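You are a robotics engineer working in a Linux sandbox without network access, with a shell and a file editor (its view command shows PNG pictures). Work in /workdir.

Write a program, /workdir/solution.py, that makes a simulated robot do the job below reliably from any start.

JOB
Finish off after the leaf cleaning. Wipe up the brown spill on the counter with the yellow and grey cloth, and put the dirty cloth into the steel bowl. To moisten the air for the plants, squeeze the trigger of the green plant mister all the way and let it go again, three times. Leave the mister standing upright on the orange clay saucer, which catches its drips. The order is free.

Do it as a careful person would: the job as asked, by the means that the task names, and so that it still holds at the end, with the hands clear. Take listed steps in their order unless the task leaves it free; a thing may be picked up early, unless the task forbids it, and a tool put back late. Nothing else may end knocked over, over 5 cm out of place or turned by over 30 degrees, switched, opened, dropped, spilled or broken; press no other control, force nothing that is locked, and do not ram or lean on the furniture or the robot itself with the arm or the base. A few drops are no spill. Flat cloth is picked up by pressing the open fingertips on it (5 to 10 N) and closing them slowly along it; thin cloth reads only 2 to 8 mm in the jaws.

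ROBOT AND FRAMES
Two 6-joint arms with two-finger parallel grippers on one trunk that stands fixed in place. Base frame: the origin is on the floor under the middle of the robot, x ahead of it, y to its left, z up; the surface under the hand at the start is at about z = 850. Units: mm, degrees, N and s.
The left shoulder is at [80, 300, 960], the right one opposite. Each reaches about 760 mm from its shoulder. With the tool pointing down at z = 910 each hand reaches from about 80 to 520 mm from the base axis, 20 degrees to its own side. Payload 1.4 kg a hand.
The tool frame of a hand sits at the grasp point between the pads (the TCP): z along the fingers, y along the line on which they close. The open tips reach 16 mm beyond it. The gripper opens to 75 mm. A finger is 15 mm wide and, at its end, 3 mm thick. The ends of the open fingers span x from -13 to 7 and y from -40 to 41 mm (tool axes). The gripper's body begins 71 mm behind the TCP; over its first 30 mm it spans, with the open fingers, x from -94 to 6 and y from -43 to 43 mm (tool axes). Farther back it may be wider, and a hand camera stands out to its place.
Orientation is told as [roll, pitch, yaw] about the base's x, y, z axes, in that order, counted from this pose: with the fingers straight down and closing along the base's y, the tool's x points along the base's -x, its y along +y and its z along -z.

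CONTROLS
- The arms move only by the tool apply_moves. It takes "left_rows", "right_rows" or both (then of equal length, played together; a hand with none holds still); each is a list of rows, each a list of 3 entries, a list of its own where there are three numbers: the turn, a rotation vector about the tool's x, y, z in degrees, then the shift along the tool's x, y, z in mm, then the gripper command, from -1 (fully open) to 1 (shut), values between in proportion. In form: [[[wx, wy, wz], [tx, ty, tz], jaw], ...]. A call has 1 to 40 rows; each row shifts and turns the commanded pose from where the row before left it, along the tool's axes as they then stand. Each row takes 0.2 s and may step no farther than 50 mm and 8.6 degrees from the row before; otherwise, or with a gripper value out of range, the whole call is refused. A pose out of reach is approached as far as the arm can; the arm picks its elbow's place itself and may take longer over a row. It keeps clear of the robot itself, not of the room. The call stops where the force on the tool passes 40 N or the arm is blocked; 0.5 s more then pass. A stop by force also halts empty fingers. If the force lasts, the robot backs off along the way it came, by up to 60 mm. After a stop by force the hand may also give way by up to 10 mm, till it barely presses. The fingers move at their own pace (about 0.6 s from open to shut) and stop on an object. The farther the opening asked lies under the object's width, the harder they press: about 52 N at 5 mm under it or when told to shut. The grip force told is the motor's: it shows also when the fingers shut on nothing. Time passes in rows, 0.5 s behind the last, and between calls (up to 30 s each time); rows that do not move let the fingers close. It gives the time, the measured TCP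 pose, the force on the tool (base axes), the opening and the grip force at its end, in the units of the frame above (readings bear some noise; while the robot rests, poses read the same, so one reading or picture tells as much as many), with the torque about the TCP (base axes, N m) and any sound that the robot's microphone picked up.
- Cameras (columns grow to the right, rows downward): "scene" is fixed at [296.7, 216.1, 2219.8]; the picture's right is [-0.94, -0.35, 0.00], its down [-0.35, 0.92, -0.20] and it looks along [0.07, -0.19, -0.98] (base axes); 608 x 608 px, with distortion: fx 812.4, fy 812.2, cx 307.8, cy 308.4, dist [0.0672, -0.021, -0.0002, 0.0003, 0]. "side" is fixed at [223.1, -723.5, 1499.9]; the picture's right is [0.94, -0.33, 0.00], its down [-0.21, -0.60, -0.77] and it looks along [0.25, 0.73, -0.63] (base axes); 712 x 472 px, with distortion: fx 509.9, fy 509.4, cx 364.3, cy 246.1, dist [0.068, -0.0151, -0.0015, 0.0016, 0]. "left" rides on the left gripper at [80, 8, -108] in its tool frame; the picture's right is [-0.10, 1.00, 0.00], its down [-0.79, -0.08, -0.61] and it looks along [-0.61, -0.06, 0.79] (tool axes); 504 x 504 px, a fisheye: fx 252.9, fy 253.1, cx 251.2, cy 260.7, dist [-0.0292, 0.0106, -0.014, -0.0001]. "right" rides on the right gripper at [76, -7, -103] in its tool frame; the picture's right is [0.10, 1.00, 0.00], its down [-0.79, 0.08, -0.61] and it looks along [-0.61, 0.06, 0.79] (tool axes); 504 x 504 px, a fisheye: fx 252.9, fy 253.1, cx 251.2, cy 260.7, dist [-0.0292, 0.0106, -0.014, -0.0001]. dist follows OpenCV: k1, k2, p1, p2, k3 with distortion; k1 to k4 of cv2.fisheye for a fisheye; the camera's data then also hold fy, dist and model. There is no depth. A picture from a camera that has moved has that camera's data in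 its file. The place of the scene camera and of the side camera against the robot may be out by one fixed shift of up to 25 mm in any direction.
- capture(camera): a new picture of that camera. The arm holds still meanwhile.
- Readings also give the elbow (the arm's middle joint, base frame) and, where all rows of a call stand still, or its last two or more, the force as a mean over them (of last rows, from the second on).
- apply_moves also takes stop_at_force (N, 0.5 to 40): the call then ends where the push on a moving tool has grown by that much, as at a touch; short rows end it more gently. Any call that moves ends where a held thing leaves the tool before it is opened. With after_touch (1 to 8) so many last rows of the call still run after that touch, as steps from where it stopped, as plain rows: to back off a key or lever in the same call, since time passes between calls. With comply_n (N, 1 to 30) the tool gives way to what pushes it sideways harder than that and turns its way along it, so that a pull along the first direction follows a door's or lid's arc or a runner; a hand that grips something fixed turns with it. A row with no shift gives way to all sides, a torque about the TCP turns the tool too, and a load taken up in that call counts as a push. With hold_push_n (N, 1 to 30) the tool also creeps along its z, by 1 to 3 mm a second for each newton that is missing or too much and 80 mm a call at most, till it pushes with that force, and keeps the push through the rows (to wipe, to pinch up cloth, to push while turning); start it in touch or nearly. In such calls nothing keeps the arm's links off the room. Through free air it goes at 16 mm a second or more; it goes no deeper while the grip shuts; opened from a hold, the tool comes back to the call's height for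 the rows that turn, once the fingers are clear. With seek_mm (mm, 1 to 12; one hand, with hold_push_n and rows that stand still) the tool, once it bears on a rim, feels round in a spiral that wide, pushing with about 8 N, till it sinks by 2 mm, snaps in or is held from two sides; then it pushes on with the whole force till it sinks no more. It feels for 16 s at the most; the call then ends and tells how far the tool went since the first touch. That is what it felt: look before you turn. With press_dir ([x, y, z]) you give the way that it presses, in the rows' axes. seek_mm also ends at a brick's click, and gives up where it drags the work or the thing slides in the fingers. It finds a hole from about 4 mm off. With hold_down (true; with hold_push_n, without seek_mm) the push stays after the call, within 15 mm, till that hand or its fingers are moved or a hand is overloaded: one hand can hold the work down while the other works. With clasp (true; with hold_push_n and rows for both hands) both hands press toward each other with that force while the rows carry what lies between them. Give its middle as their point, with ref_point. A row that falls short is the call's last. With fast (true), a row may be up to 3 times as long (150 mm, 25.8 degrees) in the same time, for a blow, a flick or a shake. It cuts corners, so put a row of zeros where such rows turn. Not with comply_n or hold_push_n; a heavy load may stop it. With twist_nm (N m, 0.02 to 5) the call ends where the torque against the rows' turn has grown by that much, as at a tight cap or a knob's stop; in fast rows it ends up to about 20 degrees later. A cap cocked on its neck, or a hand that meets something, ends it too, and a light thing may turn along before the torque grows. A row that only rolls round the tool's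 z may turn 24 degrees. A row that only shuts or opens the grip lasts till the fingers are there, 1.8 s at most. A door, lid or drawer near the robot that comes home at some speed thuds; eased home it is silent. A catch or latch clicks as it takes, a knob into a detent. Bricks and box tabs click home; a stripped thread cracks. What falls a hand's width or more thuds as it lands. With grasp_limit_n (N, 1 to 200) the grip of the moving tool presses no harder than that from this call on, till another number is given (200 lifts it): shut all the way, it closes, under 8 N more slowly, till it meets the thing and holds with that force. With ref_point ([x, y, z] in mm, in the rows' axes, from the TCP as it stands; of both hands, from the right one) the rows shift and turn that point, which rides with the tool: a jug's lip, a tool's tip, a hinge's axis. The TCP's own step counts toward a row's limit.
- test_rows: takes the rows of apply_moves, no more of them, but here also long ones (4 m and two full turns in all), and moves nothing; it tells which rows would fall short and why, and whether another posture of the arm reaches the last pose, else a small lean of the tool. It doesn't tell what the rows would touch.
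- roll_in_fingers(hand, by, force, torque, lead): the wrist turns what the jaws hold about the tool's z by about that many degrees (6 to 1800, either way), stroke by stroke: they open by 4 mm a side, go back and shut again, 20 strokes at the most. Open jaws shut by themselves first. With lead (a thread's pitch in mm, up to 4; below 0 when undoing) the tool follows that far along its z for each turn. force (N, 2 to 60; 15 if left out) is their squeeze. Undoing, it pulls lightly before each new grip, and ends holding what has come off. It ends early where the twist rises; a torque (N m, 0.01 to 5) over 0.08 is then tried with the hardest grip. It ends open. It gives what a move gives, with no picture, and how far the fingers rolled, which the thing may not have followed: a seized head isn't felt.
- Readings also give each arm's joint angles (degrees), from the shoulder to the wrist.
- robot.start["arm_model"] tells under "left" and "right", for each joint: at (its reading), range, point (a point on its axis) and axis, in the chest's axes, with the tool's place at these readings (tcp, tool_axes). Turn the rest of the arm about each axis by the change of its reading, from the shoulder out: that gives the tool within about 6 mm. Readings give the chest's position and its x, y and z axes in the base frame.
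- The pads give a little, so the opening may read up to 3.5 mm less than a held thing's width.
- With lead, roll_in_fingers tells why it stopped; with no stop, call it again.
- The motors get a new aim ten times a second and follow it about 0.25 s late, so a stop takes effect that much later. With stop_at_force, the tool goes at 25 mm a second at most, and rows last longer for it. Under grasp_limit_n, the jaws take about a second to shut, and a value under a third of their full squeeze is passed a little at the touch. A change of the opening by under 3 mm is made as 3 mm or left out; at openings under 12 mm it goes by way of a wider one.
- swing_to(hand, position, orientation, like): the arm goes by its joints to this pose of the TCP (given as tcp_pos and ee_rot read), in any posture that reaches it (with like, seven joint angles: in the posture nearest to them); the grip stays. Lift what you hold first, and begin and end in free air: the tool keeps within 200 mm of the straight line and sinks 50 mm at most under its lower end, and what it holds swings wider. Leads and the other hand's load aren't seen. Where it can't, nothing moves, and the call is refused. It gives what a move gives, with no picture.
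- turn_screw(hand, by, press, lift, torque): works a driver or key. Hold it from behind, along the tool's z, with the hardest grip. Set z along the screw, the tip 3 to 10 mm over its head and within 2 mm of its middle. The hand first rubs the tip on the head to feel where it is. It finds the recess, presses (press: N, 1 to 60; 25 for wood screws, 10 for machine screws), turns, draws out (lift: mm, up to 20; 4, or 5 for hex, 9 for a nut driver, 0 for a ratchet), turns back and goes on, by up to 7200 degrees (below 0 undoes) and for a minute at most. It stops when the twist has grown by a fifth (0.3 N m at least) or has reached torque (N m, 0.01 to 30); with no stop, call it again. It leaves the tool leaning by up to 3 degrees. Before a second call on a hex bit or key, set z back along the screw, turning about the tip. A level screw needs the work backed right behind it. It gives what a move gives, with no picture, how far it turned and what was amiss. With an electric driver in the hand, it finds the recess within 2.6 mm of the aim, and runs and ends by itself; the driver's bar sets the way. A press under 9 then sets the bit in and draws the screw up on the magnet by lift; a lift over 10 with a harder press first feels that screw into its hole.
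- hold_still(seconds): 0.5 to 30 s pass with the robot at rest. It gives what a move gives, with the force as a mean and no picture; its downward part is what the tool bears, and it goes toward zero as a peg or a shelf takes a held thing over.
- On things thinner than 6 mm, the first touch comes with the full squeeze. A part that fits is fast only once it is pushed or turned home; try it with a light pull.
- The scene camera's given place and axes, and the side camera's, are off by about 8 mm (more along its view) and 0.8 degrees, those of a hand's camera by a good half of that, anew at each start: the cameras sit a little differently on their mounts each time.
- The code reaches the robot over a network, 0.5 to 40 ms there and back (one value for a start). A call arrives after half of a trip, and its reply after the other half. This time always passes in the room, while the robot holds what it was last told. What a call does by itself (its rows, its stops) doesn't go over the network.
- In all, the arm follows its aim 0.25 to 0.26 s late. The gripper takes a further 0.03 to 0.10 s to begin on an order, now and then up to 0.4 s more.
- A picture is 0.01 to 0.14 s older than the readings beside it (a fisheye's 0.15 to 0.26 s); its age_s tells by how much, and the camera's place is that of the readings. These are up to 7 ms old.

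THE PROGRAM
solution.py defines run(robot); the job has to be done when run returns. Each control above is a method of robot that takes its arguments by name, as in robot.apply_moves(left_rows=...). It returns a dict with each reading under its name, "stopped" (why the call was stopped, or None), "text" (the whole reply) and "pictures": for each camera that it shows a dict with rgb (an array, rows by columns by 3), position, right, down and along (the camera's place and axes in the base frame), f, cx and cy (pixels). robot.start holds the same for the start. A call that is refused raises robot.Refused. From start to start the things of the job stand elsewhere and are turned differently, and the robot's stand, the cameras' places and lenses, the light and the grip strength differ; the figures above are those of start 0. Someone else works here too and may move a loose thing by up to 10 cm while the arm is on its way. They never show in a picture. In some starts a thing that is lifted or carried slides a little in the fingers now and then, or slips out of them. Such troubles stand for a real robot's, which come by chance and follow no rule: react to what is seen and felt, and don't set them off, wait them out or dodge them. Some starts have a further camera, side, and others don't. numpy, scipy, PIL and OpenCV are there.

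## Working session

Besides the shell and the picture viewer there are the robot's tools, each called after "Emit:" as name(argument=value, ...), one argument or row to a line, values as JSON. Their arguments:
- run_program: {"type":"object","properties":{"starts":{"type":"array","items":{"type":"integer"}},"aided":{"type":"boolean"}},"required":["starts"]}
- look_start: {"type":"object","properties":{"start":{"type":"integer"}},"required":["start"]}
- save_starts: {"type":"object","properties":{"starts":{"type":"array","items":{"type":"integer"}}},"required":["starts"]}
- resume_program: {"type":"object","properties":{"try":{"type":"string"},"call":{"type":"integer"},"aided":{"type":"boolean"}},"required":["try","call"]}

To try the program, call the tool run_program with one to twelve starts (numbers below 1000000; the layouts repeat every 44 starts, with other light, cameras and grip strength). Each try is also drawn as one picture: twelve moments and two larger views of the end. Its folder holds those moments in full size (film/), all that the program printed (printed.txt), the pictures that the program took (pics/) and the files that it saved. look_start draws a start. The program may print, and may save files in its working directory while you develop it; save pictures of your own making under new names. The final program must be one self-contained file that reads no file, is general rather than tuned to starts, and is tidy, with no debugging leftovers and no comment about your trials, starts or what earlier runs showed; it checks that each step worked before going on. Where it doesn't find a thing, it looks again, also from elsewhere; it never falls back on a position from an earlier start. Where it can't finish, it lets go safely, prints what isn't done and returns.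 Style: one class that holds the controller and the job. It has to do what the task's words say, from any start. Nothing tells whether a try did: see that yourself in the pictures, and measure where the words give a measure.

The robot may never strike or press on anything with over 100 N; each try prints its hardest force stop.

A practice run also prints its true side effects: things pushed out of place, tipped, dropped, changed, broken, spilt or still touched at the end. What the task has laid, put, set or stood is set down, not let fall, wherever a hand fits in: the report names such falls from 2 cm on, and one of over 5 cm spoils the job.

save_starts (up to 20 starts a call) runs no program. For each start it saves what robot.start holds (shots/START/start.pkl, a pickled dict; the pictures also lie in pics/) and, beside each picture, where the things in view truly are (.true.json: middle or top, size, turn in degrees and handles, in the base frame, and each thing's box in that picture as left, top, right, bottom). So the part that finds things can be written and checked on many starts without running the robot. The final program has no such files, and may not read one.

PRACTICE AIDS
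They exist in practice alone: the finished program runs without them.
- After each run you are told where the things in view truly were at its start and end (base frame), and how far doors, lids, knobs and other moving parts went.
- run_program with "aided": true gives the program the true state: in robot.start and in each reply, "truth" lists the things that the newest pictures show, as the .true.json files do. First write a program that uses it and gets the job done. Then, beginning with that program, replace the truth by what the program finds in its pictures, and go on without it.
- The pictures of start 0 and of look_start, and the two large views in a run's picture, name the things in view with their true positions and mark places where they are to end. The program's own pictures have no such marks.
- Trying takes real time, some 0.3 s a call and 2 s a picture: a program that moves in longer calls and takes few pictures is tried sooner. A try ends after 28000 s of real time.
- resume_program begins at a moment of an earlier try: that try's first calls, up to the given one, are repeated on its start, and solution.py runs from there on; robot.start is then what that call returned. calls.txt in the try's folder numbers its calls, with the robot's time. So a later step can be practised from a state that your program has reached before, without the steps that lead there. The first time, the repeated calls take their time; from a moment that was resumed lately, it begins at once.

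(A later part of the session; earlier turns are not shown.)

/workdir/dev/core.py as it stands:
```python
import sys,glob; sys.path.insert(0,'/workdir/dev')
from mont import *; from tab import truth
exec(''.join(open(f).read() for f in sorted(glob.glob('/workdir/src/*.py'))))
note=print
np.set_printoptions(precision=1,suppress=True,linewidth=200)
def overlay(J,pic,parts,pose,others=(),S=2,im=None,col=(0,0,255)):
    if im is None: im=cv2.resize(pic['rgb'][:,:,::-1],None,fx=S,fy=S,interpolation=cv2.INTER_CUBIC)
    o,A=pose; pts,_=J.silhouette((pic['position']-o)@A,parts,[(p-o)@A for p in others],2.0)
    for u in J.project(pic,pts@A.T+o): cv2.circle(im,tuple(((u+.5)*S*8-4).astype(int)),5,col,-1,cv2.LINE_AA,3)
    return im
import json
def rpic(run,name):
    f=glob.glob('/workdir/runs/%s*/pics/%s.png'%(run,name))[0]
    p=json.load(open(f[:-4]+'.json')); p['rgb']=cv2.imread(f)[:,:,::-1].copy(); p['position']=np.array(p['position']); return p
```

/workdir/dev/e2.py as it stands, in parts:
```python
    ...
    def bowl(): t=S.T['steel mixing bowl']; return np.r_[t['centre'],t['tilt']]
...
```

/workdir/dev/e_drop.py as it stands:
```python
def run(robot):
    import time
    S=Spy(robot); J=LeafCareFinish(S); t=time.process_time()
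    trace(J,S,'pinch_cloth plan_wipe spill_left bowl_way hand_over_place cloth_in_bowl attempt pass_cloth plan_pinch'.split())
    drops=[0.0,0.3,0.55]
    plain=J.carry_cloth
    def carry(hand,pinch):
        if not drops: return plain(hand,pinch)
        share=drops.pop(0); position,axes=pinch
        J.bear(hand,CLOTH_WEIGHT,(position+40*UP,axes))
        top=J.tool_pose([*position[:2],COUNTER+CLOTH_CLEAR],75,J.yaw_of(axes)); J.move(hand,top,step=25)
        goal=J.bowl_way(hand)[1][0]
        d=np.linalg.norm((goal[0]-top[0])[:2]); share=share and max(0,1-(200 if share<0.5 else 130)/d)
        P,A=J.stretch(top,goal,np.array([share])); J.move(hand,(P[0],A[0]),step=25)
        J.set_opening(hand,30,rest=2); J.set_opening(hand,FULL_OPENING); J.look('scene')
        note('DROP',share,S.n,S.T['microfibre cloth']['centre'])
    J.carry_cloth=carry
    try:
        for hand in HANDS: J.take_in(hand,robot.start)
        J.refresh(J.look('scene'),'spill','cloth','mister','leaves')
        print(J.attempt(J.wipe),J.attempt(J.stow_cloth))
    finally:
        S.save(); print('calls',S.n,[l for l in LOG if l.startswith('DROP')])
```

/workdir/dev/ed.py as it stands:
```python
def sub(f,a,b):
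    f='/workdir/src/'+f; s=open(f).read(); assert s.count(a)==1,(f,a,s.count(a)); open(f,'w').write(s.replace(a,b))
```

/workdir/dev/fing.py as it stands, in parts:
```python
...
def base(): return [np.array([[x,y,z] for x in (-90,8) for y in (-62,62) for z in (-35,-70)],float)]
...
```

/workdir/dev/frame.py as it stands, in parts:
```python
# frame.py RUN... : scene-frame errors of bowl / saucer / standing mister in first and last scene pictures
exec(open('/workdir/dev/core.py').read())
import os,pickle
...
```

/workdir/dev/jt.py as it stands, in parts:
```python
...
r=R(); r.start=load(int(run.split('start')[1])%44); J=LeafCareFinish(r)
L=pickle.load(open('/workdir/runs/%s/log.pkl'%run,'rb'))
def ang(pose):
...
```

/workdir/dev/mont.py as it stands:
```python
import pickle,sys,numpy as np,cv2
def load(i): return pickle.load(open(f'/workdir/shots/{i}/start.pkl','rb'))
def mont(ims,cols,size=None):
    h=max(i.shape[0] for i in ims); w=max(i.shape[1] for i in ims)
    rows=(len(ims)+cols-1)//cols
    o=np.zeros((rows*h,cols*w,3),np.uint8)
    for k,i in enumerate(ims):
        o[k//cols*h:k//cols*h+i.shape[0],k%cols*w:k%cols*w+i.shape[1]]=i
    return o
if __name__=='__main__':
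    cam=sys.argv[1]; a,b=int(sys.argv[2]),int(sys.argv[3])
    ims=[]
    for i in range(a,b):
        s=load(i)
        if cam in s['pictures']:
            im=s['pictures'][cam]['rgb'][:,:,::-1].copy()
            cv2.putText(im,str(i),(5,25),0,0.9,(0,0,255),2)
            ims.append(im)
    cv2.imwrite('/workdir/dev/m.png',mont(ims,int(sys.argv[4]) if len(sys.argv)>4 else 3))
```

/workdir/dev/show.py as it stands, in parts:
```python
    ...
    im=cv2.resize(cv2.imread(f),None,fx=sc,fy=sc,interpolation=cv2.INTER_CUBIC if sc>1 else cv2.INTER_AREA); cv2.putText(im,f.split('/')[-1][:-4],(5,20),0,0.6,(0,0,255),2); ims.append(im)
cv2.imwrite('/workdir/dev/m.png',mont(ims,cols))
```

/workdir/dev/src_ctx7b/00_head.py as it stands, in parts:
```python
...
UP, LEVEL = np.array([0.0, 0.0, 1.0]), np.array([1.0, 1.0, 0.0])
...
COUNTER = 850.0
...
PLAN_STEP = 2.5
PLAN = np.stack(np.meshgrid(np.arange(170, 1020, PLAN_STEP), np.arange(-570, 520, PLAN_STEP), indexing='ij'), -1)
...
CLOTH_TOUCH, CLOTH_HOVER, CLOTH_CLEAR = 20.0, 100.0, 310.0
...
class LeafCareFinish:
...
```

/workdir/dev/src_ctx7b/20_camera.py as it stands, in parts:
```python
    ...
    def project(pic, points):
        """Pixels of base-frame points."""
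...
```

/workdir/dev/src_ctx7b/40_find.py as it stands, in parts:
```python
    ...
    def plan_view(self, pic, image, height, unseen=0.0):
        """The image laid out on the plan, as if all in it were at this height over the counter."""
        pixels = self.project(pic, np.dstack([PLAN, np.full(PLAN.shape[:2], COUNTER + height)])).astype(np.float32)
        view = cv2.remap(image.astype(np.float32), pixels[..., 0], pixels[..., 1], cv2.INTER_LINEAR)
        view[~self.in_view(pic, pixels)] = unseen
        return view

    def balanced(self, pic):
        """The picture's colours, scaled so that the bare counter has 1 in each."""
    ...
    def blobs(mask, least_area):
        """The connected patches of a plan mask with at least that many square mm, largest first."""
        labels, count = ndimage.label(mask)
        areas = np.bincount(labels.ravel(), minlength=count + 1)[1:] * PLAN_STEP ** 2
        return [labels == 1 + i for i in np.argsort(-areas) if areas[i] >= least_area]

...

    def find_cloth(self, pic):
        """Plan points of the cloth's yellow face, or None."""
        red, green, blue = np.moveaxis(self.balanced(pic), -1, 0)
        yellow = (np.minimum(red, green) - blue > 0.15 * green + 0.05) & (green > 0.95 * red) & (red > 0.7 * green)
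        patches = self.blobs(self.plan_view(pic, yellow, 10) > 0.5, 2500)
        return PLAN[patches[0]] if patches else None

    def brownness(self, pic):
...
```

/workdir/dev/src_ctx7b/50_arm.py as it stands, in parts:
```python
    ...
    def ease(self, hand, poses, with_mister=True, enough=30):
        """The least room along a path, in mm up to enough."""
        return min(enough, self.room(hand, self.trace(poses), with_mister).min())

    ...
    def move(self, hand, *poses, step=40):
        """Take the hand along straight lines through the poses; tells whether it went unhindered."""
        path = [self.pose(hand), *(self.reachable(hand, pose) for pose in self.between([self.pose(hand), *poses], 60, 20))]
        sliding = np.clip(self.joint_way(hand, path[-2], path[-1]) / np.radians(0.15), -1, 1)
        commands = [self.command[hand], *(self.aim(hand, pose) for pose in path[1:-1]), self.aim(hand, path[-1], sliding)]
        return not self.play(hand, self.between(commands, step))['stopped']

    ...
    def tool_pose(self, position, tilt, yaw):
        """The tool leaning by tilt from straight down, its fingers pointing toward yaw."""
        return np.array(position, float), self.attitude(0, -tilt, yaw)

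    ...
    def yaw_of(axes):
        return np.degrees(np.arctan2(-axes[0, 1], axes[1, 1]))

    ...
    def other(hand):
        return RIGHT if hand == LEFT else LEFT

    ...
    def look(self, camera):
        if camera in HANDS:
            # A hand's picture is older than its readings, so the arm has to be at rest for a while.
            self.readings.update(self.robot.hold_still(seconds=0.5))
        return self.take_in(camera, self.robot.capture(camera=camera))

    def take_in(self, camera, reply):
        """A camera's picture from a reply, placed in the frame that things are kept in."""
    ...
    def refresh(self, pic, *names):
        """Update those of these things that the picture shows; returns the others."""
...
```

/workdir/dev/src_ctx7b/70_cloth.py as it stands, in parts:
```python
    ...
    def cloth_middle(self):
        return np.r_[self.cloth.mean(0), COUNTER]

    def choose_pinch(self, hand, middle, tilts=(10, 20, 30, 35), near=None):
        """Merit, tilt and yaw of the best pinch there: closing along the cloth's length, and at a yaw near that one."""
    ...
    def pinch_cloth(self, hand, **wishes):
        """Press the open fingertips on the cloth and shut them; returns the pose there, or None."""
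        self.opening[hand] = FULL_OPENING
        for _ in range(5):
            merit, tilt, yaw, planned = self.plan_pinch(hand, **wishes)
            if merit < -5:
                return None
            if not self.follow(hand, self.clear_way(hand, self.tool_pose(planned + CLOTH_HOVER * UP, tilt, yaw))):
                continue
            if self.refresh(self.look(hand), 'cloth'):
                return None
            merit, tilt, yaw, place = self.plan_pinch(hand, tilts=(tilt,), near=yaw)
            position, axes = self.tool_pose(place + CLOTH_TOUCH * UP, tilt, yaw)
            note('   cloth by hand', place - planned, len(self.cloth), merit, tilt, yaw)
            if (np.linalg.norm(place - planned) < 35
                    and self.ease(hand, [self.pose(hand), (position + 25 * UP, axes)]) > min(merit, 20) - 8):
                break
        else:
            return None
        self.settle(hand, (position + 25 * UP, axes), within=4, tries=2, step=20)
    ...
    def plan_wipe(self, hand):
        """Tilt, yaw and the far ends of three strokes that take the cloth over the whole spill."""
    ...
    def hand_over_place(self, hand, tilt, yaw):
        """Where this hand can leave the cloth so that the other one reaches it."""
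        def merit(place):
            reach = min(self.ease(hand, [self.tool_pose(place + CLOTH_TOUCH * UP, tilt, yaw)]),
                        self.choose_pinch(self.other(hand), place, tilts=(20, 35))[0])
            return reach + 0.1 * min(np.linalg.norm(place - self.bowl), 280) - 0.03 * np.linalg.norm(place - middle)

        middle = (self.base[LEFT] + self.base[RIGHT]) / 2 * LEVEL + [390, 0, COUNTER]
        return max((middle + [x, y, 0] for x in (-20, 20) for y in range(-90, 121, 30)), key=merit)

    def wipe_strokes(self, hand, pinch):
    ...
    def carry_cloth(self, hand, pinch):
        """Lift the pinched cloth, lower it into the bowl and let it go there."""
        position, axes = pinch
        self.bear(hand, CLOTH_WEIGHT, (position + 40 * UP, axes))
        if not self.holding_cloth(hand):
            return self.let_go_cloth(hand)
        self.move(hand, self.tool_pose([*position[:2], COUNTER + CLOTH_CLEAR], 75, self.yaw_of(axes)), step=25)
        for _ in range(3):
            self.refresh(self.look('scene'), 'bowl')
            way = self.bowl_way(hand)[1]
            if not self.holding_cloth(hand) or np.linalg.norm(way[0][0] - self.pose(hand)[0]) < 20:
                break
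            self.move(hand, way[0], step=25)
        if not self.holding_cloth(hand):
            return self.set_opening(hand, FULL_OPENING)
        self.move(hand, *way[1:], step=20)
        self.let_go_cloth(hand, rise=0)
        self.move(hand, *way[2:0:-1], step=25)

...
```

Emit:
run_program(
  starts=[72,79],
  aided=true,
)

```text
start 72: the program ran to its end; ended at 289 s after 191 calls; force stops 0; side effects: none; picture: runs/029_start72/film.png
truly, at the start (base frame, mm): microfibre cloth middle [457.0, 190.0, 856.0], its own corners [[582.0, 112.0, 853.0], [598.0, 179.0, 858.0], [346.0, 129.0, 859.0], [323.0, 117.0, 854.0]], 57% lying open; steel mixing bowl middle [450.0, -220.0, 912.0], turned -90.0 degrees; trigger of the mister middle [660.0, 79.0, 1030.0], turned to -0.0 degrees (shut 0.0, open 20.0); plant mister middle [660.0, 40.0, 931.0], turned -90.0 degrees; plant saucer middle [695.0, -241.0, 864.0], turned 63.0 degrees; mid-height leaf at the front of the middle plant middle [543.0, 451.0, 1011.0], turned to 0.0 degrees (shut 0.0, open 55.0); wilted leaf middle [608.0, 420.0, 975.0], turned -90.0 degrees; long leaf of the back plant middle [630.0, 280.0, 1054.0], turned to 0.4 degrees (shut 0.0, open 55.0); dark leaf of the left plant middle [501.0, 563.0, 1040.0], turned to 0.8 degrees (shut 0.0, open 55.0); low leaf at the front right of the left plant middle [380.0, 609.0, 952.0], turned to 0.5 degrees (shut 0.0, open 55.0); mid-height leaf at the front right of the middle p middle [624.0, 410.0, 1004.0], turned to 0.3 degrees (shut 0.0, open 55.0); stalk of the mid-height leaf at the front of the m middle [595.0, 479.0, 1003.0], turned to 0.1 degrees (shut 0.0, open -45.0); high leaf at the front of the middle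 plant middle [569.0, 521.0, 1029.0], turned to 0.1 degrees (shut 0.0, open 55.0); stalk of the largest low leaf at the front of the  middle [602.0, 488.0, 979.0], turned to 0.0 degrees (shut 0.0, open -45.0); mid-height leaf at the front right of the left pla middle [439.0, 631.0, 1027.0], turned to 0.0 degrees (shut 0.0, open 55.0); smallest low leaf at the front of the middle plant middle [621.0, 470.0, 984.0], turned to 0.0 degrees (shut 0.0, open 55.0)
truly, at the end (base frame, mm): microfibre cloth middle [484.0, -66.0, 866.0], its own corners [[506.0, -155.0, 864.0], [609.0, -127.0, 853.0], [449.0, 55.0, 853.0], [430.0, -26.0, 881.0]], 41% lying open; steel mixing bowl middle [450.0, -220.0, 912.0], turned -90.0 degrees; trigger of the mister middle [660.0, 79.0, 1030.0], turned to -0.0 degrees (shut 0.0, open 20.0); plant mister middle [660.0, 40.0, 931.0], turned -90.0 degrees; plant saucer middle [695.0, -241.0, 864.0], turned 63.0 degrees; mid-height leaf at the front of the middle plant middle [543.0, 451.0, 1011.0], turned to 0.0 degrees (shut 0.0, open 55.0); dark leaf of the left plant middle [501.0, 563.0, 1040.0], turned to 0.8 degrees (shut 0.0, open 55.0); low leaf at the front right of the left plant middle [380.0, 609.0, 952.0], turned to 0.5 degrees (shut 0.0, open 55.0); high leaf at the front of the middle plant middle [569.0, 521.0, 1029.0], turned to 0.1 degrees (shut 0.0, open 55.0); wilted leaf middle [608.0, 420.0, 975.0], turned -90.0 degrees; stalk of the mid-height leaf at the front of the m middle [595.0, 479.0, 1003.0], turned to 0.1 degrees (shut 0.0, open -45.0); mid-height leaf at the front right of the middle p middle [624.0, 410.0, 1004.0], turned to 0.3 degrees (shut 0.0, open 55.0); long leaf of the back plant middle [630.0,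 280.0, 1054.0], turned to 0.4 degrees (shut 0.0, open 55.0); stalk of the high leaf at the front of the middle  middle [609.0, 504.0, 1004.0], turned to 0.0 degrees (shut 0.0, open -45.0); high leaf at the front right of the middle plant middle [635.0, 455.0, 1031.0], turned to 0.0 degrees (shut 0.0, open 55.0); smallest low leaf at the front of the middle plant middle [621.0, 470.0, 984.0], turned to 0.0 degrees (shut 0.0, open 55.0)
truly, parts that move: trigger of the mister turns from 0 (shut) to 20 (open) degrees: -0 at the start, -0 to -0 on the way, -0 at the end; mid-height leaf at the front of the middle plant turns from 0 (shut) to 55 (open) degrees: 0 at the start, 0 to 0 on the way, 0 at the end; long leaf of the back plant turns from 0 (shut) to 55 (open) degrees: 0.4 at the start, 0.4 to 0.4 on the way, 0.4 at the end; dark leaf of the left plant turns from 0 (shut) to 55 (open) degrees: 0.8 at the start, 0.8 to 0.8 on the way, 0.8 at the end; low leaf at the front right of the left plant turns from 0 (shut) to 55 (open) degrees: 0.5 at the start, 0.5 to 0.5 on the way, 0.5 at the end; mid-height leaf at the front right of the middle p turns from 0 (shut) to 55 (open) degrees: 0.3 at the start, 0.3 to 0.3 on the way, 0.3 at the end; stalk of the mid-height leaf at the front of the m turns from 0 (shut) to -45 (open) degrees: 0.1 at the start, 0.1 to 0.1 on the way, 0.1 at the end; high leaf at the front of the middle plant turns from 0 (shut) to 55 (open) degrees: 0.1 at the start, 0.1 to 0.1 on the way, 0.1 at the end
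None the cloth is not in the bowl
calls 191 ['DROP 0.0 49 [440.0, 156.0, 871.0]', 'DROP 0.4244643284683466 74 [440.0, 15.0, 870.0]', 'DROP 0.41031506842010157 95 [484.0, -66.0, 866.0]']

start 79: the program ran to its end; ended at 223 s after 116 calls; force stops 0; side effects: none; picture: runs/029_start79/film.png
truly, at the start (base frame, mm): microfibre cloth middle [507.0, 240.0, 856.0], its own corners [[632.0, 162.0, 853.0], [648.0, 229.0, 858.0], [396.0, 179.0, 859.0], [373.0, 167.0, 854.0]], 57% lying open; steel mixing bowl middle [511.0, -161.0, 912.0], turned -179.0 degrees; trigger of the mister middle [710.0, 129.0, 1030.0], turned to -0.0 degrees (shut 0.0, open 20.0); plant mister middle [710.0, 90.0, 931.0], turned -90.0 degrees; plant saucer middle [783.0, -198.0, 864.0], turned 22.0 degrees; mid-height leaf at the front of the middle plant middle [593.0, 501.0, 1011.0], turned to 0.0 degrees (shut 0.0, open 55.0); wilted leaf middle [658.0, 470.0, 975.0], turned -90.0 degrees; long leaf of the back plant middle [680.0, 330.0, 1054.0], turned to 0.4 degrees (shut 0.0, open 55.0); largest low leaf at the front of the middle plant middle [610.0, 536.0, 988.0], turned to 0.0 degrees (shut 0.0, open 55.0); mid-height leaf at the front right of the middle p middle [674.0, 460.0, 1004.0], turned to 0.3 degrees (shut 0.0, open 55.0); stalk of the mid-height leaf at the front of the m middle [645.0, 529.0, 1003.0], turned to 0.1 degrees (shut 0.0, open -45.0); stalk of the largest low leaf at the front of the  middle [652.0, 538.0, 979.0], turned to 0.0 degrees (shut 0.0, open -45.0); second largest low leaf at the front of the middle middle [628.0, 563.0, 982.0], turned to -0.0 degrees (shut 0.0, open 55.0); smallest low leaf at the front of the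 middle plant middle [671.0, 520.0, 984.0], turned to 0.0 degrees (shut 0.0, open 55.0); stalk of the mid-height leaf at the front right of middle [685.0, 501.0, 989.0], turned to 0.0 degrees (shut 0.0, open -45.0); low leaf at the front right of the left plant middle [430.0, 659.0, 952.0], turned to 0.5 degrees (shut 0.0, open 55.0)
truly, at the end (base frame, mm): microfibre cloth middle [540.0, -151.0, 887.0], its own corners [[548.0, -141.0, 856.0], [592.0, -187.0, 890.0], [481.0, -201.0, 861.0], [483.0, -121.0, 857.0]], 20% lying open; steel mixing bowl middle [511.0, -161.0, 912.0], turned -179.0 degrees; trigger of the mister middle [710.0, 129.0, 1030.0], turned to -0.0 degrees (shut 0.0, open 20.0); plant mister middle [710.0, 90.0, 931.0], turned -90.0 degrees; plant saucer middle [783.0, -198.0, 864.0], turned 22.0 degrees; mid-height leaf at the front of the middle plant middle [593.0, 501.0, 1011.0], turned to 0.0 degrees (shut 0.0, open 55.0); low leaf at the front right of the left plant middle [430.0, 659.0, 952.0], turned to 0.5 degrees (shut 0.0, open 55.0); dark leaf of the left plant middle [551.0, 613.0, 1040.0], turned to 0.8 degrees (shut 0.0, open 55.0); wilted leaf middle [658.0, 470.0, 975.0], turned -90.0 degrees; mid-height leaf at the front right of the left pla middle [489.0, 681.0, 1027.0], turned to 0.0 degrees (shut 0.0, open 55.0); long leaf of the back plant middle [680.0, 330.0, 1054.0], turned to 0.4 degrees (shut 0.0, open 55.0); high leaf at the front of the middle plant middle [619.0, 571.0, 1029.0], turned to 0.1 degrees (shut 0.0, open 55.0); stalk of the mid-height leaf at the front of the m middle [645.0, 529.0, 1003.0], turned to 0.1 degrees (shut 0.0, open -45.0); mid-height leaf at the front right of the middle p middle [674.0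, 460.0, 1004.0], turned to 0.3 degrees (shut 0.0, open 55.0); second largest low leaf at the front of the middle middle [628.0, 563.0, 982.0], turned to -0.0 degrees (shut 0.0, open 55.0); smaller high leaf at the front of the left plant middle [436.0, 733.0, 1077.0], turned to 0.1 degrees (shut 0.0, open 55.0)
truly, parts that move: trigger of the mister turns from 0 (shut) to 20 (open) degrees: -0 at the start, -0 to -0 on the way, -0 at the end; mid-height leaf at the front of the middle plant turns from 0 (shut) to 55 (open) degrees: 0 at the start, 0 to 0 on the way, 0 at the end; long leaf of the back plant turns from 0 (shut) to 55 (open) degrees: 0.4 at the start, 0.4 to 0.4 on the way, 0.4 at the end; largest low leaf at the front of the middle plant turns from 0 (shut) to 55 (open) degrees: 0 at the start, 0 to 0 on the way, 0 at the end; mid-height leaf at the front right of the middle p turns from 0 (shut) to 55 (open) degrees: 0.3 at the start, 0.3 to 0.3 on the way, 0.3 at the end; stalk of the mid-height leaf at the front of the m turns from 0 (shut) to -45 (open) degrees: 0.1 at the start, 0.1 to 0.1 on the way, 0.1 at the end; stalk of the largest low leaf at the front of the  turns from 0 (shut) to -45 (open) degrees: 0 at the start, 0 to 0 on the way, 0 at the end; second largest low leaf at the front of the middle turns from 0 (shut) to 55 (open) degrees: -0 at the start, -0 to -0 on the way, -0 at the end
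None None
calls 116 ['DROP 0.0 47 [420.0, 163.0, 868.0]', 'DROP 0.4011954872066622 67 [447.0, 73.0, 868.0]', 'DROP 0.4599040672160183 87 [498.0, 11.0, 869.0]']
```

```bash
cd /workdir && cat dev/show.py; python - <<'E'
exec(open('/workdir/dev/core.py').read())
import pickle,re
ims=[]
for run in ('029_start72','029_start79'):
    fs=sorted(glob.glob('runs/%s/pics/*scene.png'%run)); L=pickle.load(open('runs/%s/log.pkl'%run,'rb'))
    idx=[i+1 for i,(k,kw,r) in enumerate(L) if k=='capture' and kw['camera']=='scene']
    drops=[int(l.split()[2]) for l in open('runs/%s/notes.txt'%run) if l.startswith('DROP')]
    off=len(fs)-len(idx)
    for n in drops+[idx[-1]]:
        j=min(idx.index(n)+(1 if n!=idx[-1] else 0),len(idx)-1)+off
        p=rpic(run,os.path.basename(fs[j])[:-4]) if 0 else None
        im=cv2.imread(fs[j]); pj=json.load(open(fs[j][:-4]+'.json')); pj['position']=np.array(pj['position'])
        u=LeafCareFinish.project(pj,np.array([470,-30,870.])).astype(int)
        ims.append(cv2.resize(im[u[1]-130:u[1]+130,u[0]-160:u[0]+160],None,fx=1.2,fy=1.2))
cv2.imwrite('dev/m.png',mont(ims,4))
E
sed -n '/DROP 0.410/,$p' runs/029_start72/notes.txt | grep -v shifts | cut -c1-160 | head -30
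```

```text
import sys,glob,cv2,numpy as np
sys.path.insert(0,'/workdir/dev')
from mont import mont
# show.py rundir cam [cols] [first] [last] [scale]
d=glob.glob('/workdir/runs/'+sys.argv[1]+'*')[0]
fs=sorted(glob.glob(d+'/pics/*'+sys.argv[2]+'.png'))
a=sys.argv[3:]
cols=int(a[0]) if a else 3
if len(a)>2: fs=fs[int(a[1]):int(a[2])]
sc=float(a[3]) if len(a)>3 else 1
ims=[]
for f in fs:
    im=cv2.resize(cv2.imread(f),None,fx=sc,fy=sc,interpolation=cv2.INTER_CUBIC if sc>1 else cv2.INTER_AREA); cv2.putText(im,f.split('/')[-1][:-4],(5,20),0,0.6,(0,0,255),2); ims.append(im)
cv2.imwrite('/workdir/dev/m.png',mont(ims,cols))
DROP 0.41031506842010157 95 [484.0, -66.0, 866.0]
#97 cloth_in_bowl -> False
#97 plan_pinch right -> (2.1 10 95.1 [428.5 -40.7 850. ])
#97 plan_pinch left -> (1.1 35 -82.7 [428.5 -40.7 850. ])
#105 plan_pinch left -> (-626.6 35 -57.6 [ 435.4 -290.8  850. ])
   cloth by hand [   6.9 -250.1    0. ] 1117 -626.6410879034611 35 -57.55175137631295
#105 plan_pinch left -> (-624.1 35 -57.6 [ 435.4 -290.8  850. ])
#105 pinch_cloth left -> None
#106 pass_cloth -> None
#107 cloth_in_bowl -> False
#107 plan_pinch right -> (2.0 10 95.1 [428.6 -40.6 850. ])
#107 plan_pinch left -> (1.2 35 -82.7 [428.6 -40.6 850. ])
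#115 plan_pinch left -> (-627.6 35 -57.7 [ 433.8 -292.   850. ])
   cloth by hand [   5.2 -251.4    0. ] 1115 -627.5581271629428 35 -57.71542045442975
#115 plan_pinch left -> (-625.1 35 -57.7 [ 433.8 -292.   850. ])
#115 pinch_cloth left -> None
#116 pass_cloth -> None
#117 cloth_in_bowl -> False
#117 plan_pinch right -> (2.0 10 95.2 [428.4 -40.6 850. ])
#117 plan_pinch left -> (1.2 35 -82.7 [428.4 -40.6 850. ])
#125 plan_pinch left -> (-629.7 35 -57.7 [ 434.2 -292.2  850. ])
   cloth by hand [   5.8 -251.5    0. ] 1149 -629.7251980716561 35 -57.693182315600204
#125 plan_pinch left -> (-627.2 35 -57.7 [ 434.2 -292.2  850. ])
#125 pinch_cloth left -> None
#126 pass_cloth -> None
#129 cloth_in_bowl -> False
#129 plan_pinch right -> (2.1 10 95.2 [428.4 -40.7 850. ])
#129 plan_pinch left -> (1.1 35 -82.7 [428.4 -40.7 850. ])
#137 plan_pinch left -> (-644.1 35 -57.8 [ 434.7 -294.9  850. ])
   cloth by hand [   6.3 -254.2    0. ] 1153 -644.1232724988322 35 -57.7818780899268
```

View /workdir/dev/m.png

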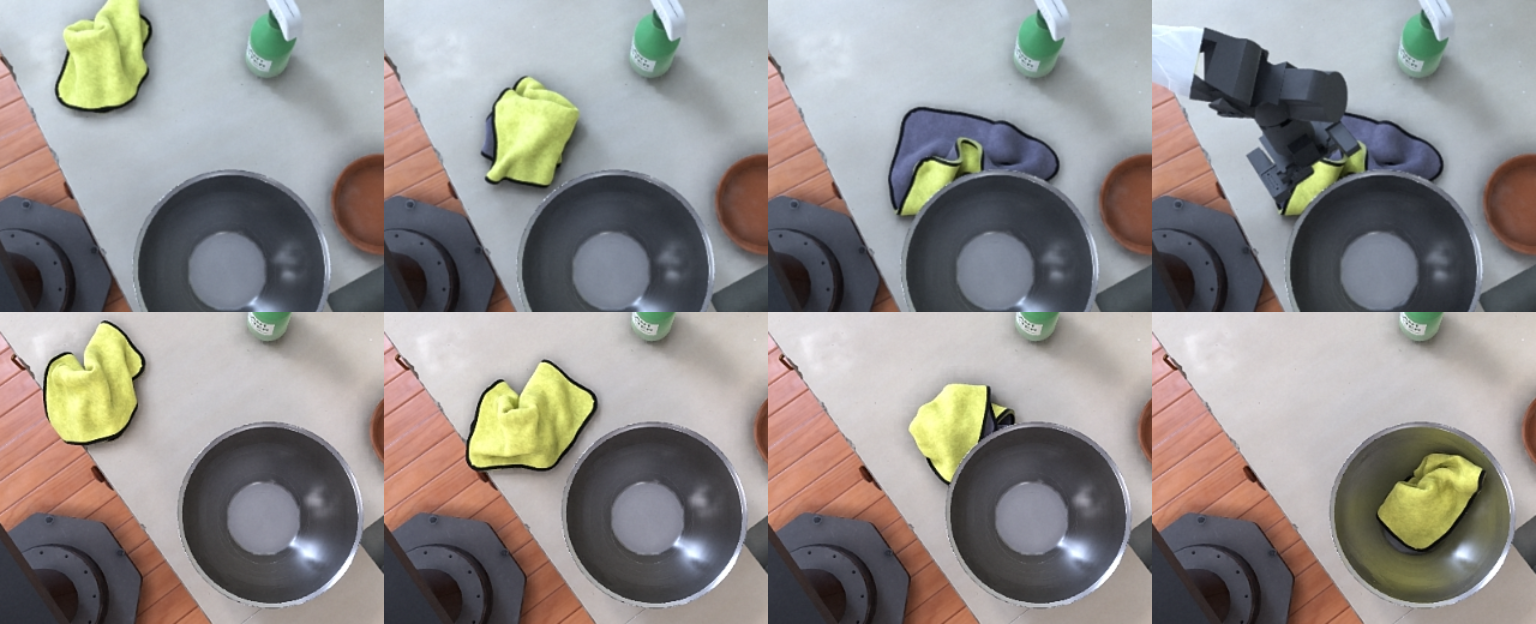

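```bash
cd /workdir && python - <<'E'
exec(open('/workdir/dev/core.py').read())
import os
class R: pass
r=R(); r.start=load(0); J=LeafCareFinish(r)
run='029_start72'
fs=sorted(glob.glob('runs/%s/pics/*.png'%run)); names=[os.path.basename(f)[:-4] for f in fs]
print(names[-22:])
ims=[]
sc=[n for n in names if 'scene' in n]; lf=[n for n in names if 'left' in n]
import pickle
L=pickle.load(open('runs/%s/log.pkl'%run,'rb')); idx=[i+1 for i,(k,kw,r) in enumerate(L) if k=='capture' and kw['camera']=='scene']
pics=[rpic(run,sc[idx.index(97)+len(sc)-len(idx)]),rpic(run,lf[-1])]+[dict(load(i)['pictures']['scene']) for i in (3,17)]
for p in pics:
    p['position']=np.array(p['position'])
    b=J.plan_view(p,J.balanced(p),10); red,green,blue=np.moveaxis(b,-1,0)
    f=(blue-np.maximum(red,green))/(blue+0.05)
    ims+= [np.clip(b[::-1,::-1,::-1]*180,0,255).astype(np.uint8),cv2.applyColorMap(np.clip(f[::-1,::-1]*800+80,0,255).astype(np.uint8),cv2.COLORMAP_JET)]
    for xy in ((500,10),(560,-60),(450,-150),(450,-220)):
        i=np.round((np.array(xy)-PLAN[0,0])/PLAN_STEP).astype(int); print(xy,np.round(b[i[0],i[1]]*100),round(f[i[0],i[1]],2),end=' | ')
    print()
cv2.imwrite('dev/m.png',mont(ims,4))
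E
```

```text
['161_scene', '163_left', '165_scene', '167_scene', '169_scene', '171_scene', '173_left', '175_scene', '177_scene', '179_scene', '181_scene', '183_left', '185_scene', '187_scene', '189_scene', '191_scene', '193_left', '196_scene', '198_scene', '200_scene', '202_scene', '204_left']
(500, 10) [53. 54. 70.] 0.21 | (560, -60) [37. 39. 51.] 0.22 | (450, -150) [72. 72. 76.] 0.04 | (450, -220) [72. 73. 80.] 0.08 | 
(500, 10) [58. 60. 79.] 0.23 | (560, -60) [55. 57. 74.] 0.22 | (450, -150) [55. 54. 53.] -0.03 | (450, -220) [84. 84. 84.] -0.0 | 
(500, 10) [112. 113. 118.] 0.04 | (560, -60) [105. 106. 111.] 0.04 | (450, -150) [40. 40. 44.] 0.08 | (450, -220) [78. 79. 88.] 0.1 | 
(500, 10) [103. 103. 104.] 0.02 | (560, -60) [97. 97. 98.] 0.01 | (450, -150) [32. 33. 36.] 0.08 | (450, -220) [73. 74. 80.] 0.08 | 
```

View /workdir/dev/m.png

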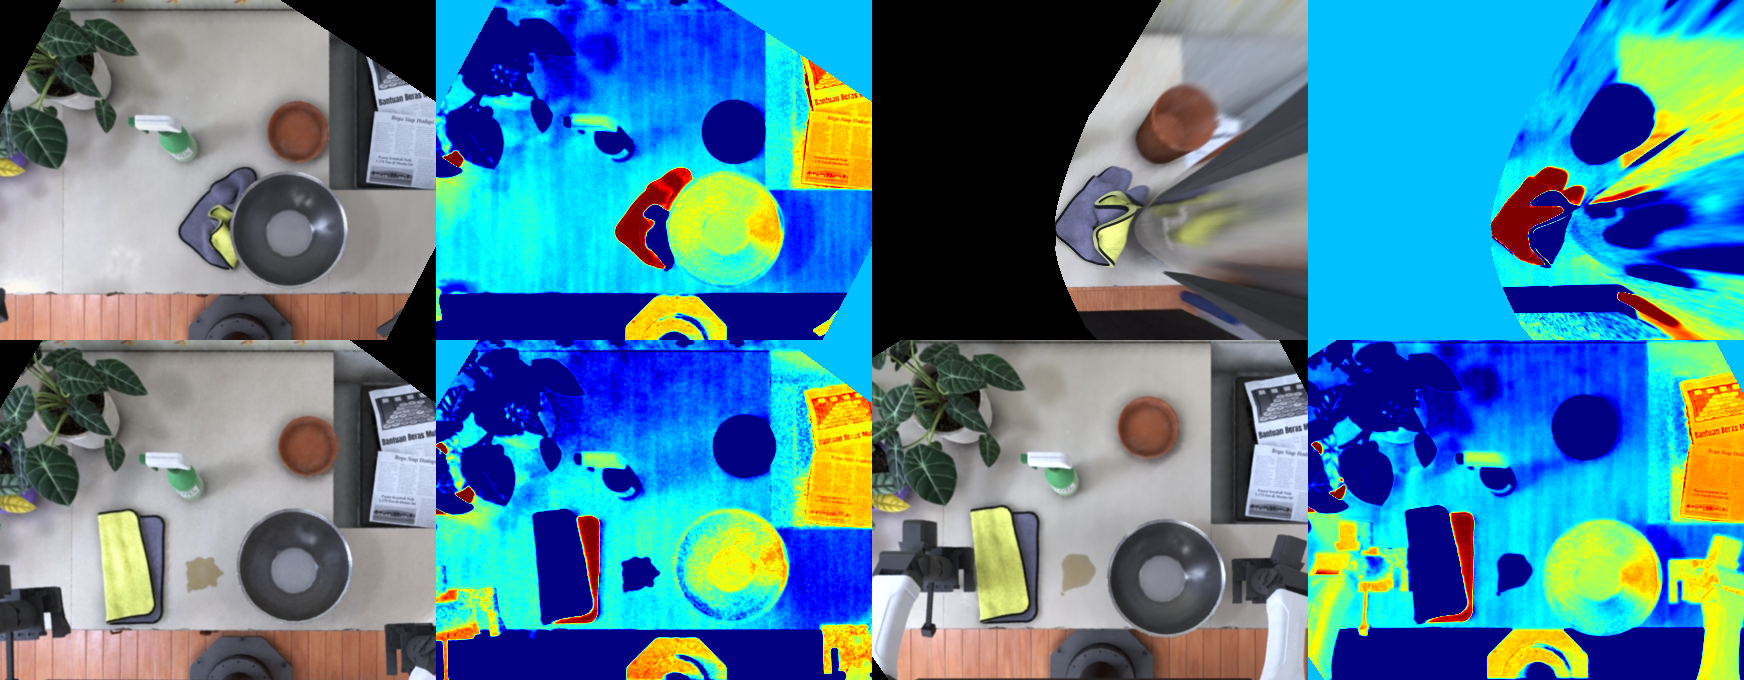

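```bash
cd /workdir && python - <<'E'
import sys; sys.path.insert(0,'dev')
from ed import sub
sub('40_find.py','''    def find_cloth(self, pic):
        """Plan points of the cloth's yellow face, or None."""
''','''    def find_cloth(self, pic, near=None):
        """Plan points of the cloth's yellow face, and of its grey one where little yellow shows, or None."""
''')
sub('40_find.py','''        patches = self.blobs(self.plan_view(pic, yellow, 10) > 0.5, 2500)
        return PLAN[patches[0]] if patches else None
''','''        grey = (blue - np.maximum(red, green) > 0.16 * blue + 0.01) & (red > 0.85 * green) & (blue < 1)
        for faces, least_area in ((yellow, 8000), (yellow | grey, 2500)):
            shown = ndimage.binary_closing(self.plan_view(pic, faces, 10) > 0.5, iterations=2) & (PLAN[..., 0] > 300)
            for patch in self.blobs(ndimage.binary_opening(shown, iterations=2), least_area):
                if near is None or np.linalg.norm(PLAN[patch] - near[:2], axis=1).min() < 60:
                    return PLAN[patch]
        return None
''')
sub('70_cloth.py','''            if self.refresh(self.look(hand), 'cloth'):
                return None
''','''            seen = self.find_cloth(self.look(hand), near=planned)
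            if seen is None:
                return None
            self.cloth = seen
''')
E
cat > dev/grey.py <<'E'
exec(open('/workdir/dev/core.py').read())
import os
class R: pass
r=R(); r.start=load(0); J=LeafCareFinish(r)
def greys(p):
    red, green, blue = np.moveaxis(J.balanced(p), -1, 0)
    grey = (blue - np.maximum(red, green) > 0.16 * blue + 0.01) & (red > 0.85 * green) & (blue < 1)
    shown = ndimage.binary_closing(J.plan_view(p, grey, 10) > 0.5, iterations=2) & (PLAN[..., 0] > 300)
    return [(int(b.sum()*6.25),*np.round(PLAN[b].mean(0)).astype(int).tolist()) for b in J.blobs(ndimage.binary_opening(shown, iterations=2),1500)]
for d in sorted(glob.glob('/workdir/runs/02[2-8]*')):
    fs=sorted(glob.glob(d+'/pics/*scene.png')); run=os.path.basename(d)
    a,b=[rpic(run,os.path.basename(f)[:-4]) for f in (fs[0],fs[-1])]
    ca,cb=J.find_cloth(a),J.find_cloth(b)
    print(run[:3],run[9:],len(ca)*6.25,greys(a),'|',None if cb is None else len(cb)*6.25,greys(b))
E
OMP_NUM_THREADS=1 python dev/grey.py
```

```text
022 46 30462.5 [(7293, 529, 83)] | 13900.0 []
022 47 31425.0 [(6887, 518, 163), (1587, 680, 488)] | 13637.5 [(1562, 680, 489)]
022 48 29625.0 [(8068, 496, 143)] | 13968.75 []
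022 49 30900.0 [(6787, 521, 74)] | 24568.75 []
022 50 30337.5 [(7093, 508, 71)] | 11625.0 []
022 51 31206.25 [(6681, 514, 141)] | 13293.75 []
022 52 31412.5 [(7400, 528, 137), (1618, 351, 157)] | 25931.25 []
022 54 30143.75 [(6475, 508, 75)] | 15506.25 []
023 55 29518.75 [(8831, 468, 26), (1843, 788, -514), (1775, 846, -544)] | 9525.0 [(1731, 787, -514)]
023 56 29693.75 [(7162, 497, 22), (1618, 325, 42)] | 16750.0 []
023 57 31587.5 [(7525, 522, 89)] | 11337.5 []
023 58 32837.5 [(7618, 510, 133), (1568, 328, 153)] | 18743.75 []
023 59 30181.25 [(7650, 501, 39), (1550, 331, 53)] | 16150.0 []
023 60 31343.75 [(7400, 507, 125)] | 13531.25 []
023 61 30231.25 [(7506, 494, 154)] | 21031.25 []
023 63 30506.25 [(6537, 517, 108)] | 18612.5 []
024 152 31068.75 [(9712, 463, 92)] | 13712.5 []
024 165 30100.0 [(7006, 505, 121), (1625, 330, 141)] | 19700.0 []
024 166 26000.0 [(6512, 493, 185)] | 22100.0 []
024 167 21175.0 [(7768, 560, 204)] | 10525.0 [(1575, 452, -166)]
024 168 24806.25 [(7268, 518, 170)] | 15106.25 []
024 170 29875.0 [(6825, 514, 12), (1581, 755, 499)] | 21843.75 [(1581, 755, 499)]
024 173 31043.75 [(7750, 580, 145)] | 25900.0 []
024 174 25493.75 [(7825, 576, 194)] | 17218.75 []
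025 173 31043.75 [(7750, 580, 145)] | 21550.0 []
025 217 30818.75 [(7362, 578, 138)] | 18550.0 []
025 253 30368.75 [(7587, 495, 127), (1668, 320, 144)] | 16487.5 []
025 256 26137.5 [(6600, 491, 172)] | 20431.25 []
025 65 29931.25 [(7356, 496, 135)] | 16712.5 []
025 66 30812.5 [(6656, 495, 128)] | 13993.75 []
025 68 30587.5 [(7075, 492, 131)] | 17556.25 []
025 69 30212.5 [(6606, 493, 132)] | 25456.25 []
026 173 31043.75 [(7750, 580, 145)] | 20425.0 []
026 217 30818.75 [(7362, 578, 138)] | 28500.0 []
026 253 30368.75 [(7587, 495, 127), (1668, 320, 144)] | 18231.25 []
026 69 30212.5 [(6606, 493, 132)] | 24825.0 [(1662, 372, -231)]
027 70 28768.75 [(7337, 491, 124), (1562, 320, 141)] | 16306.25 []
027 72 30431.25 [(6912, 493, 148)] | 24106.25 []
027 73 27525.0 [(7606, 500, 117), (1831, 797, -410), (1756, 328, 136)] | 15318.75 [(1562, 351, -284)]
027 74 31312.5 [(7712, 512, 151), (1612, 337, 164)] | 16993.75 []
027 76 30481.25 [(6925, 497, 134)] | 15906.25 []
027 83 30800.0 [(6512, 517, 121)] | 11825.0 []
027 84 31912.5 [(6812, 525, 142), (1675, 683, 465)] | 10493.75 [(1650, 683, 465)]
027 87 31856.25 [(7400, 509, 129)] | 29475.0 []
028 108 30793.75 [(6556, 495, 94)] | 11100.0 []
028 77 31362.5 [(6875, 494, 146)] | 22206.25 []
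028 79 27131.25 [(6068, 568, 186), (1518, 380, 205)] | 26812.5 []
028 80 26543.75 [(6175, 510, 174)] | 29818.75 []
028 81 31000.0 [(9918, 455, 74)] | 12887.5 []
028 82 29900.0 [(7337, 495, 38)] | 10225.0 []
028 85 30450.0 [(5500, 563, 131), (1543, 696, 446)] | 22031.25 [(1518, 696, 445)]
028 86 25037.5 [(6762, 533, 201), (1843, 354, 225)] | 25331.25 []
```

```bash
cd /workdir && python - <<'E'
exec(open('/workdir/dev/core.py').read())
import pickle,re
ims=[]
for run in ('028_start79','028_start85','028_start86','026_start173','026_start217','028_start80','028_start82','027_start70'):
    fs=sorted(glob.glob('runs/%s/pics/*scene.png'%run)); L=pickle.load(open('runs/%s/log.pkl'%run,'rb'))
    idx=[i+1 for i,(k,kw,r) in enumerate(L) if k=='capture' and kw['camera']=='scene']
    N=open('runs/%s/notes.txt'%run).read().split('\n')
    n=[int(l.split()[0][1:]) for l in N if 'cloth_in_bowl' in l][0]
    print(run,[l for l in N if 'hand_over' in l],[l[:60] for l in N if 'pinch_cloth right' in l])
    j=idx.index(n)+len(fs)-len(idx)
    im=cv2.imread(fs[j]); pj=json.load(open(fs[j][:-4]+'.json')); pj['position']=np.array(pj['position'])
    u=LeafCareFinish.project(pj,np.array([470,30,870.])).astype(int)
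    ims.append(cv2.resize(im[u[1]-130:u[1]+130,u[0]-160:u[0]+160],None,fx=1.1,fy=1.1))
cv2.imwrite('dev/m.png',mont(ims,4))
E
```

```text
028_start79 ['#163 hand_over_place left -> [437.9 128.8 850. ]'] ['#185 pinch_cloth right -> [440.5 137.3 876. ]/[-72.5 128.9  ']
028_start85 ['#175 hand_over_place left -> [417.   97.4 850. ]'] ['#196 pinch_cloth right -> [427.9 116.6 878.9]/[-69.9 130.1  ']
028_start86 ['#175 hand_over_place left -> [411.6 141.2 850. ]'] ['#197 pinch_cloth right -> [427.1 167.  868.4]/[-73.4 128.4  ']
026_start173 ['#178 hand_over_place left -> [445.7  99.6 850. ]'] ['#198 pinch_cloth right -> [454.6 111.  877. ]/[-81.3 124.5  ']
026_start217 ['#131 hand_over_place left -> [440.9  97.7 850. ]'] ['#150 pinch_cloth right -> [457.  102.7 876.8]/[-80.2 125.   ']
028_start80 ['#126 hand_over_place left -> [438.6 115.9 850. ]'] ['#148 pinch_cloth right -> [424.2 138.8 870. ]/[-86.6 121.4  ']
028_start82 ['#132 hand_over_place left -> [421.4  10.1 850. ]'] ['#152 pinch_cloth right -> [419.9  31.8 869.9]/[-121.9  100.2']
027_start70 ['#117 hand_over_place left -> [419.   88.4 850. ]'] ['#136 pinch_cloth right -> [411.9 118.2 875. ]/[-94.6 116.5  ']
```

View /workdir/dev/m.png

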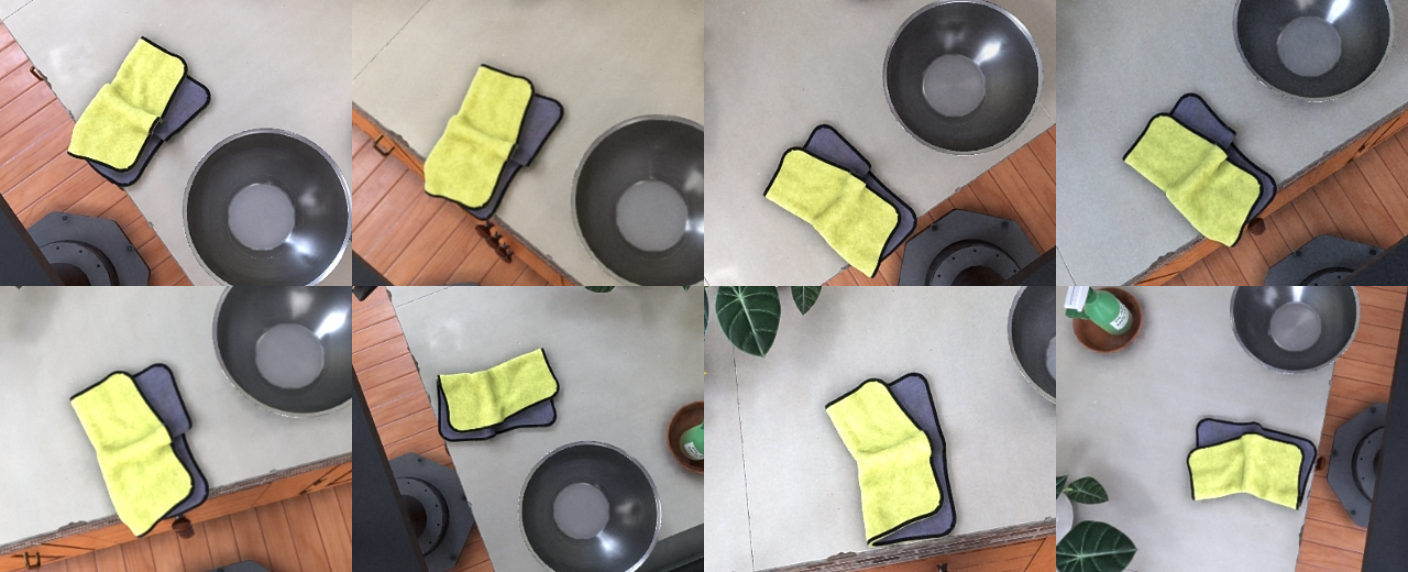

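```bash
cd /workdir && python - <<'E'
import sys; sys.path.insert(0,'dev')
from ed import sub
sub('70_cloth.py','''        """Where this hand can leave the cloth so that the other one reaches it."""
        def merit(place):
            reach = min(self.ease(hand, [self.tool_pose(place + CLOTH_TOUCH * UP, tilt, yaw)]),
                        self.choose_pinch(self.other(hand), place, tilts=(20, 35))[0])
            return reach + 0.1 * min(np.linalg.norm(place - self.bowl), 280) - 0.03 * np.linalg.norm(place - middle)

        middle = (self.base[LEFT] + self.base[RIGHT]) / 2 * LEVEL + [390, 0, COUNTER]
        return max((middle + [x, y, 0] for x in (-20, 20) for y in range(-90, 121, 30)), key=merit)
''','''        """Where this hand can leave the cloth so that the other one reaches it, about as far in as it lay."""
        def merit(place):
            reach = min(self.ease(hand, [self.tool_pose(place + CLOTH_TOUCH * UP, tilt, yaw)]),
                        self.choose_pinch(self.other(hand), place, tilts=(20, 35))[0])
            return reach + 0.1 * min(np.linalg.norm(place - self.bowl), 280) - abs(place - middle) @ [0.1, 0.03, 0]

        middle = np.array([np.clip(self.cloth_middle()[0], 420, 520), self.base[hand][1] + self.base[self.other(hand)][1], COUNTER])
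        return max((middle + [x, y, 0] for x in (-60, -30, 0) for y in range(-90, 121, 30)), key=merit)
''')
sub('70_cloth.py','''self.base[hand][1] + self.base[self.other(hand)][1], COUNTER])''','''0, COUNTER])''')
sub('70_cloth.py','''        self.move(hand, self.tool_pose([*position[:2], COUNTER + CLOTH_CLEAR], 75, self.yaw_of(axes)), step=25)
''','''        raised = [max(position[0], self.bowl[0] - 20), position[1], COUNTER + CLOTH_CLEAR]
        self.move(hand, self.tool_pose(raised, 75, self.yaw_of(axes)), step=25)
''')
E
cat > dev/ho.py <<'E'
exec(open('/workdir/dev/core.py').read())
class R: pass
note=lambda *a:None
for i in map(int,sys.argv[1:]):
    r=R(); r.start=load(i); J=LeafCareFinish(r); p=J.take_in('scene',r.start)
    J.refresh(p,'spill','cloth','mister','leaves','bowl','saucer'); J.mister=(J.saucer+8*UP,J.mister[1])
    _,tilt,yaw,st,ends=J.plan_wipe(LEFT); pl=J.hand_over_place(LEFT,tilt,yaw)
    print(i,'cloth',J.cloth_middle()[:2],'bowl',J.bowl[:2],'->',pl[:2],'right',np.round(J.choose_pinch(RIGHT,pl)),np.round(J.choose_pinch(RIGHT,pl+[10,35,0])))
E
OMP_NUM_THREADS=1 python dev/ho.py 35 41 42 36 38 26 0 3 20 33
```

```text
35 cloth [512.3 237. ] bowl [ 506.2 -177.5] -> [482.3  90. ] right [22. 35. 53.] [-96.  35.  45.]
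41 cloth [494.4 203. ] bowl [ 512.9 -199.6] -> [464.4  90. ] right [24. 35. 74.] [-26.  35.  46.]
42 cloth [537.8 239.8] bowl [ 525. -180.] -> [490.  90.] right [21. 35. 42.] [-128.   35.   44.]
36 cloth [484.9 263.2] bowl [ 537.5 -143.8] -> [454.9 120. ] right [23. 35. 57.] [-110.   35.   48.]
38 cloth [472.2 111.5] bowl [ 563.8 -313.8] -> [472.2   0. ] right [27. 30. 96.] [25. 35. 88.]
26 cloth [449.7 202. ] bowl [ 392.9 -205.4] -> [449.7 120. ] right [24. 35. 67.] [-92.  35.  49.]
0 cloth [474.3 234.6] bowl [ 436.5 -168. ] -> [444.3 120. ] right [23. 35. 58.] [-72.  35.  49.]
3 cloth [452.7 205.7] bowl [ 443.8 -215. ] -> [452.7  90. ] right [24. 35. 75.] [14. 35. 47.]
20 cloth [468.4 141.3] bowl [ 533. -276.] -> [468.4  30. ] right [26. 35. 89.] [24. 35. 71.]
33 cloth [439.2 202.3] bowl [ 523.5 -197. ] -> [439.2  90. ] right [25. 35. 86.] [22. 35. 57.]
```

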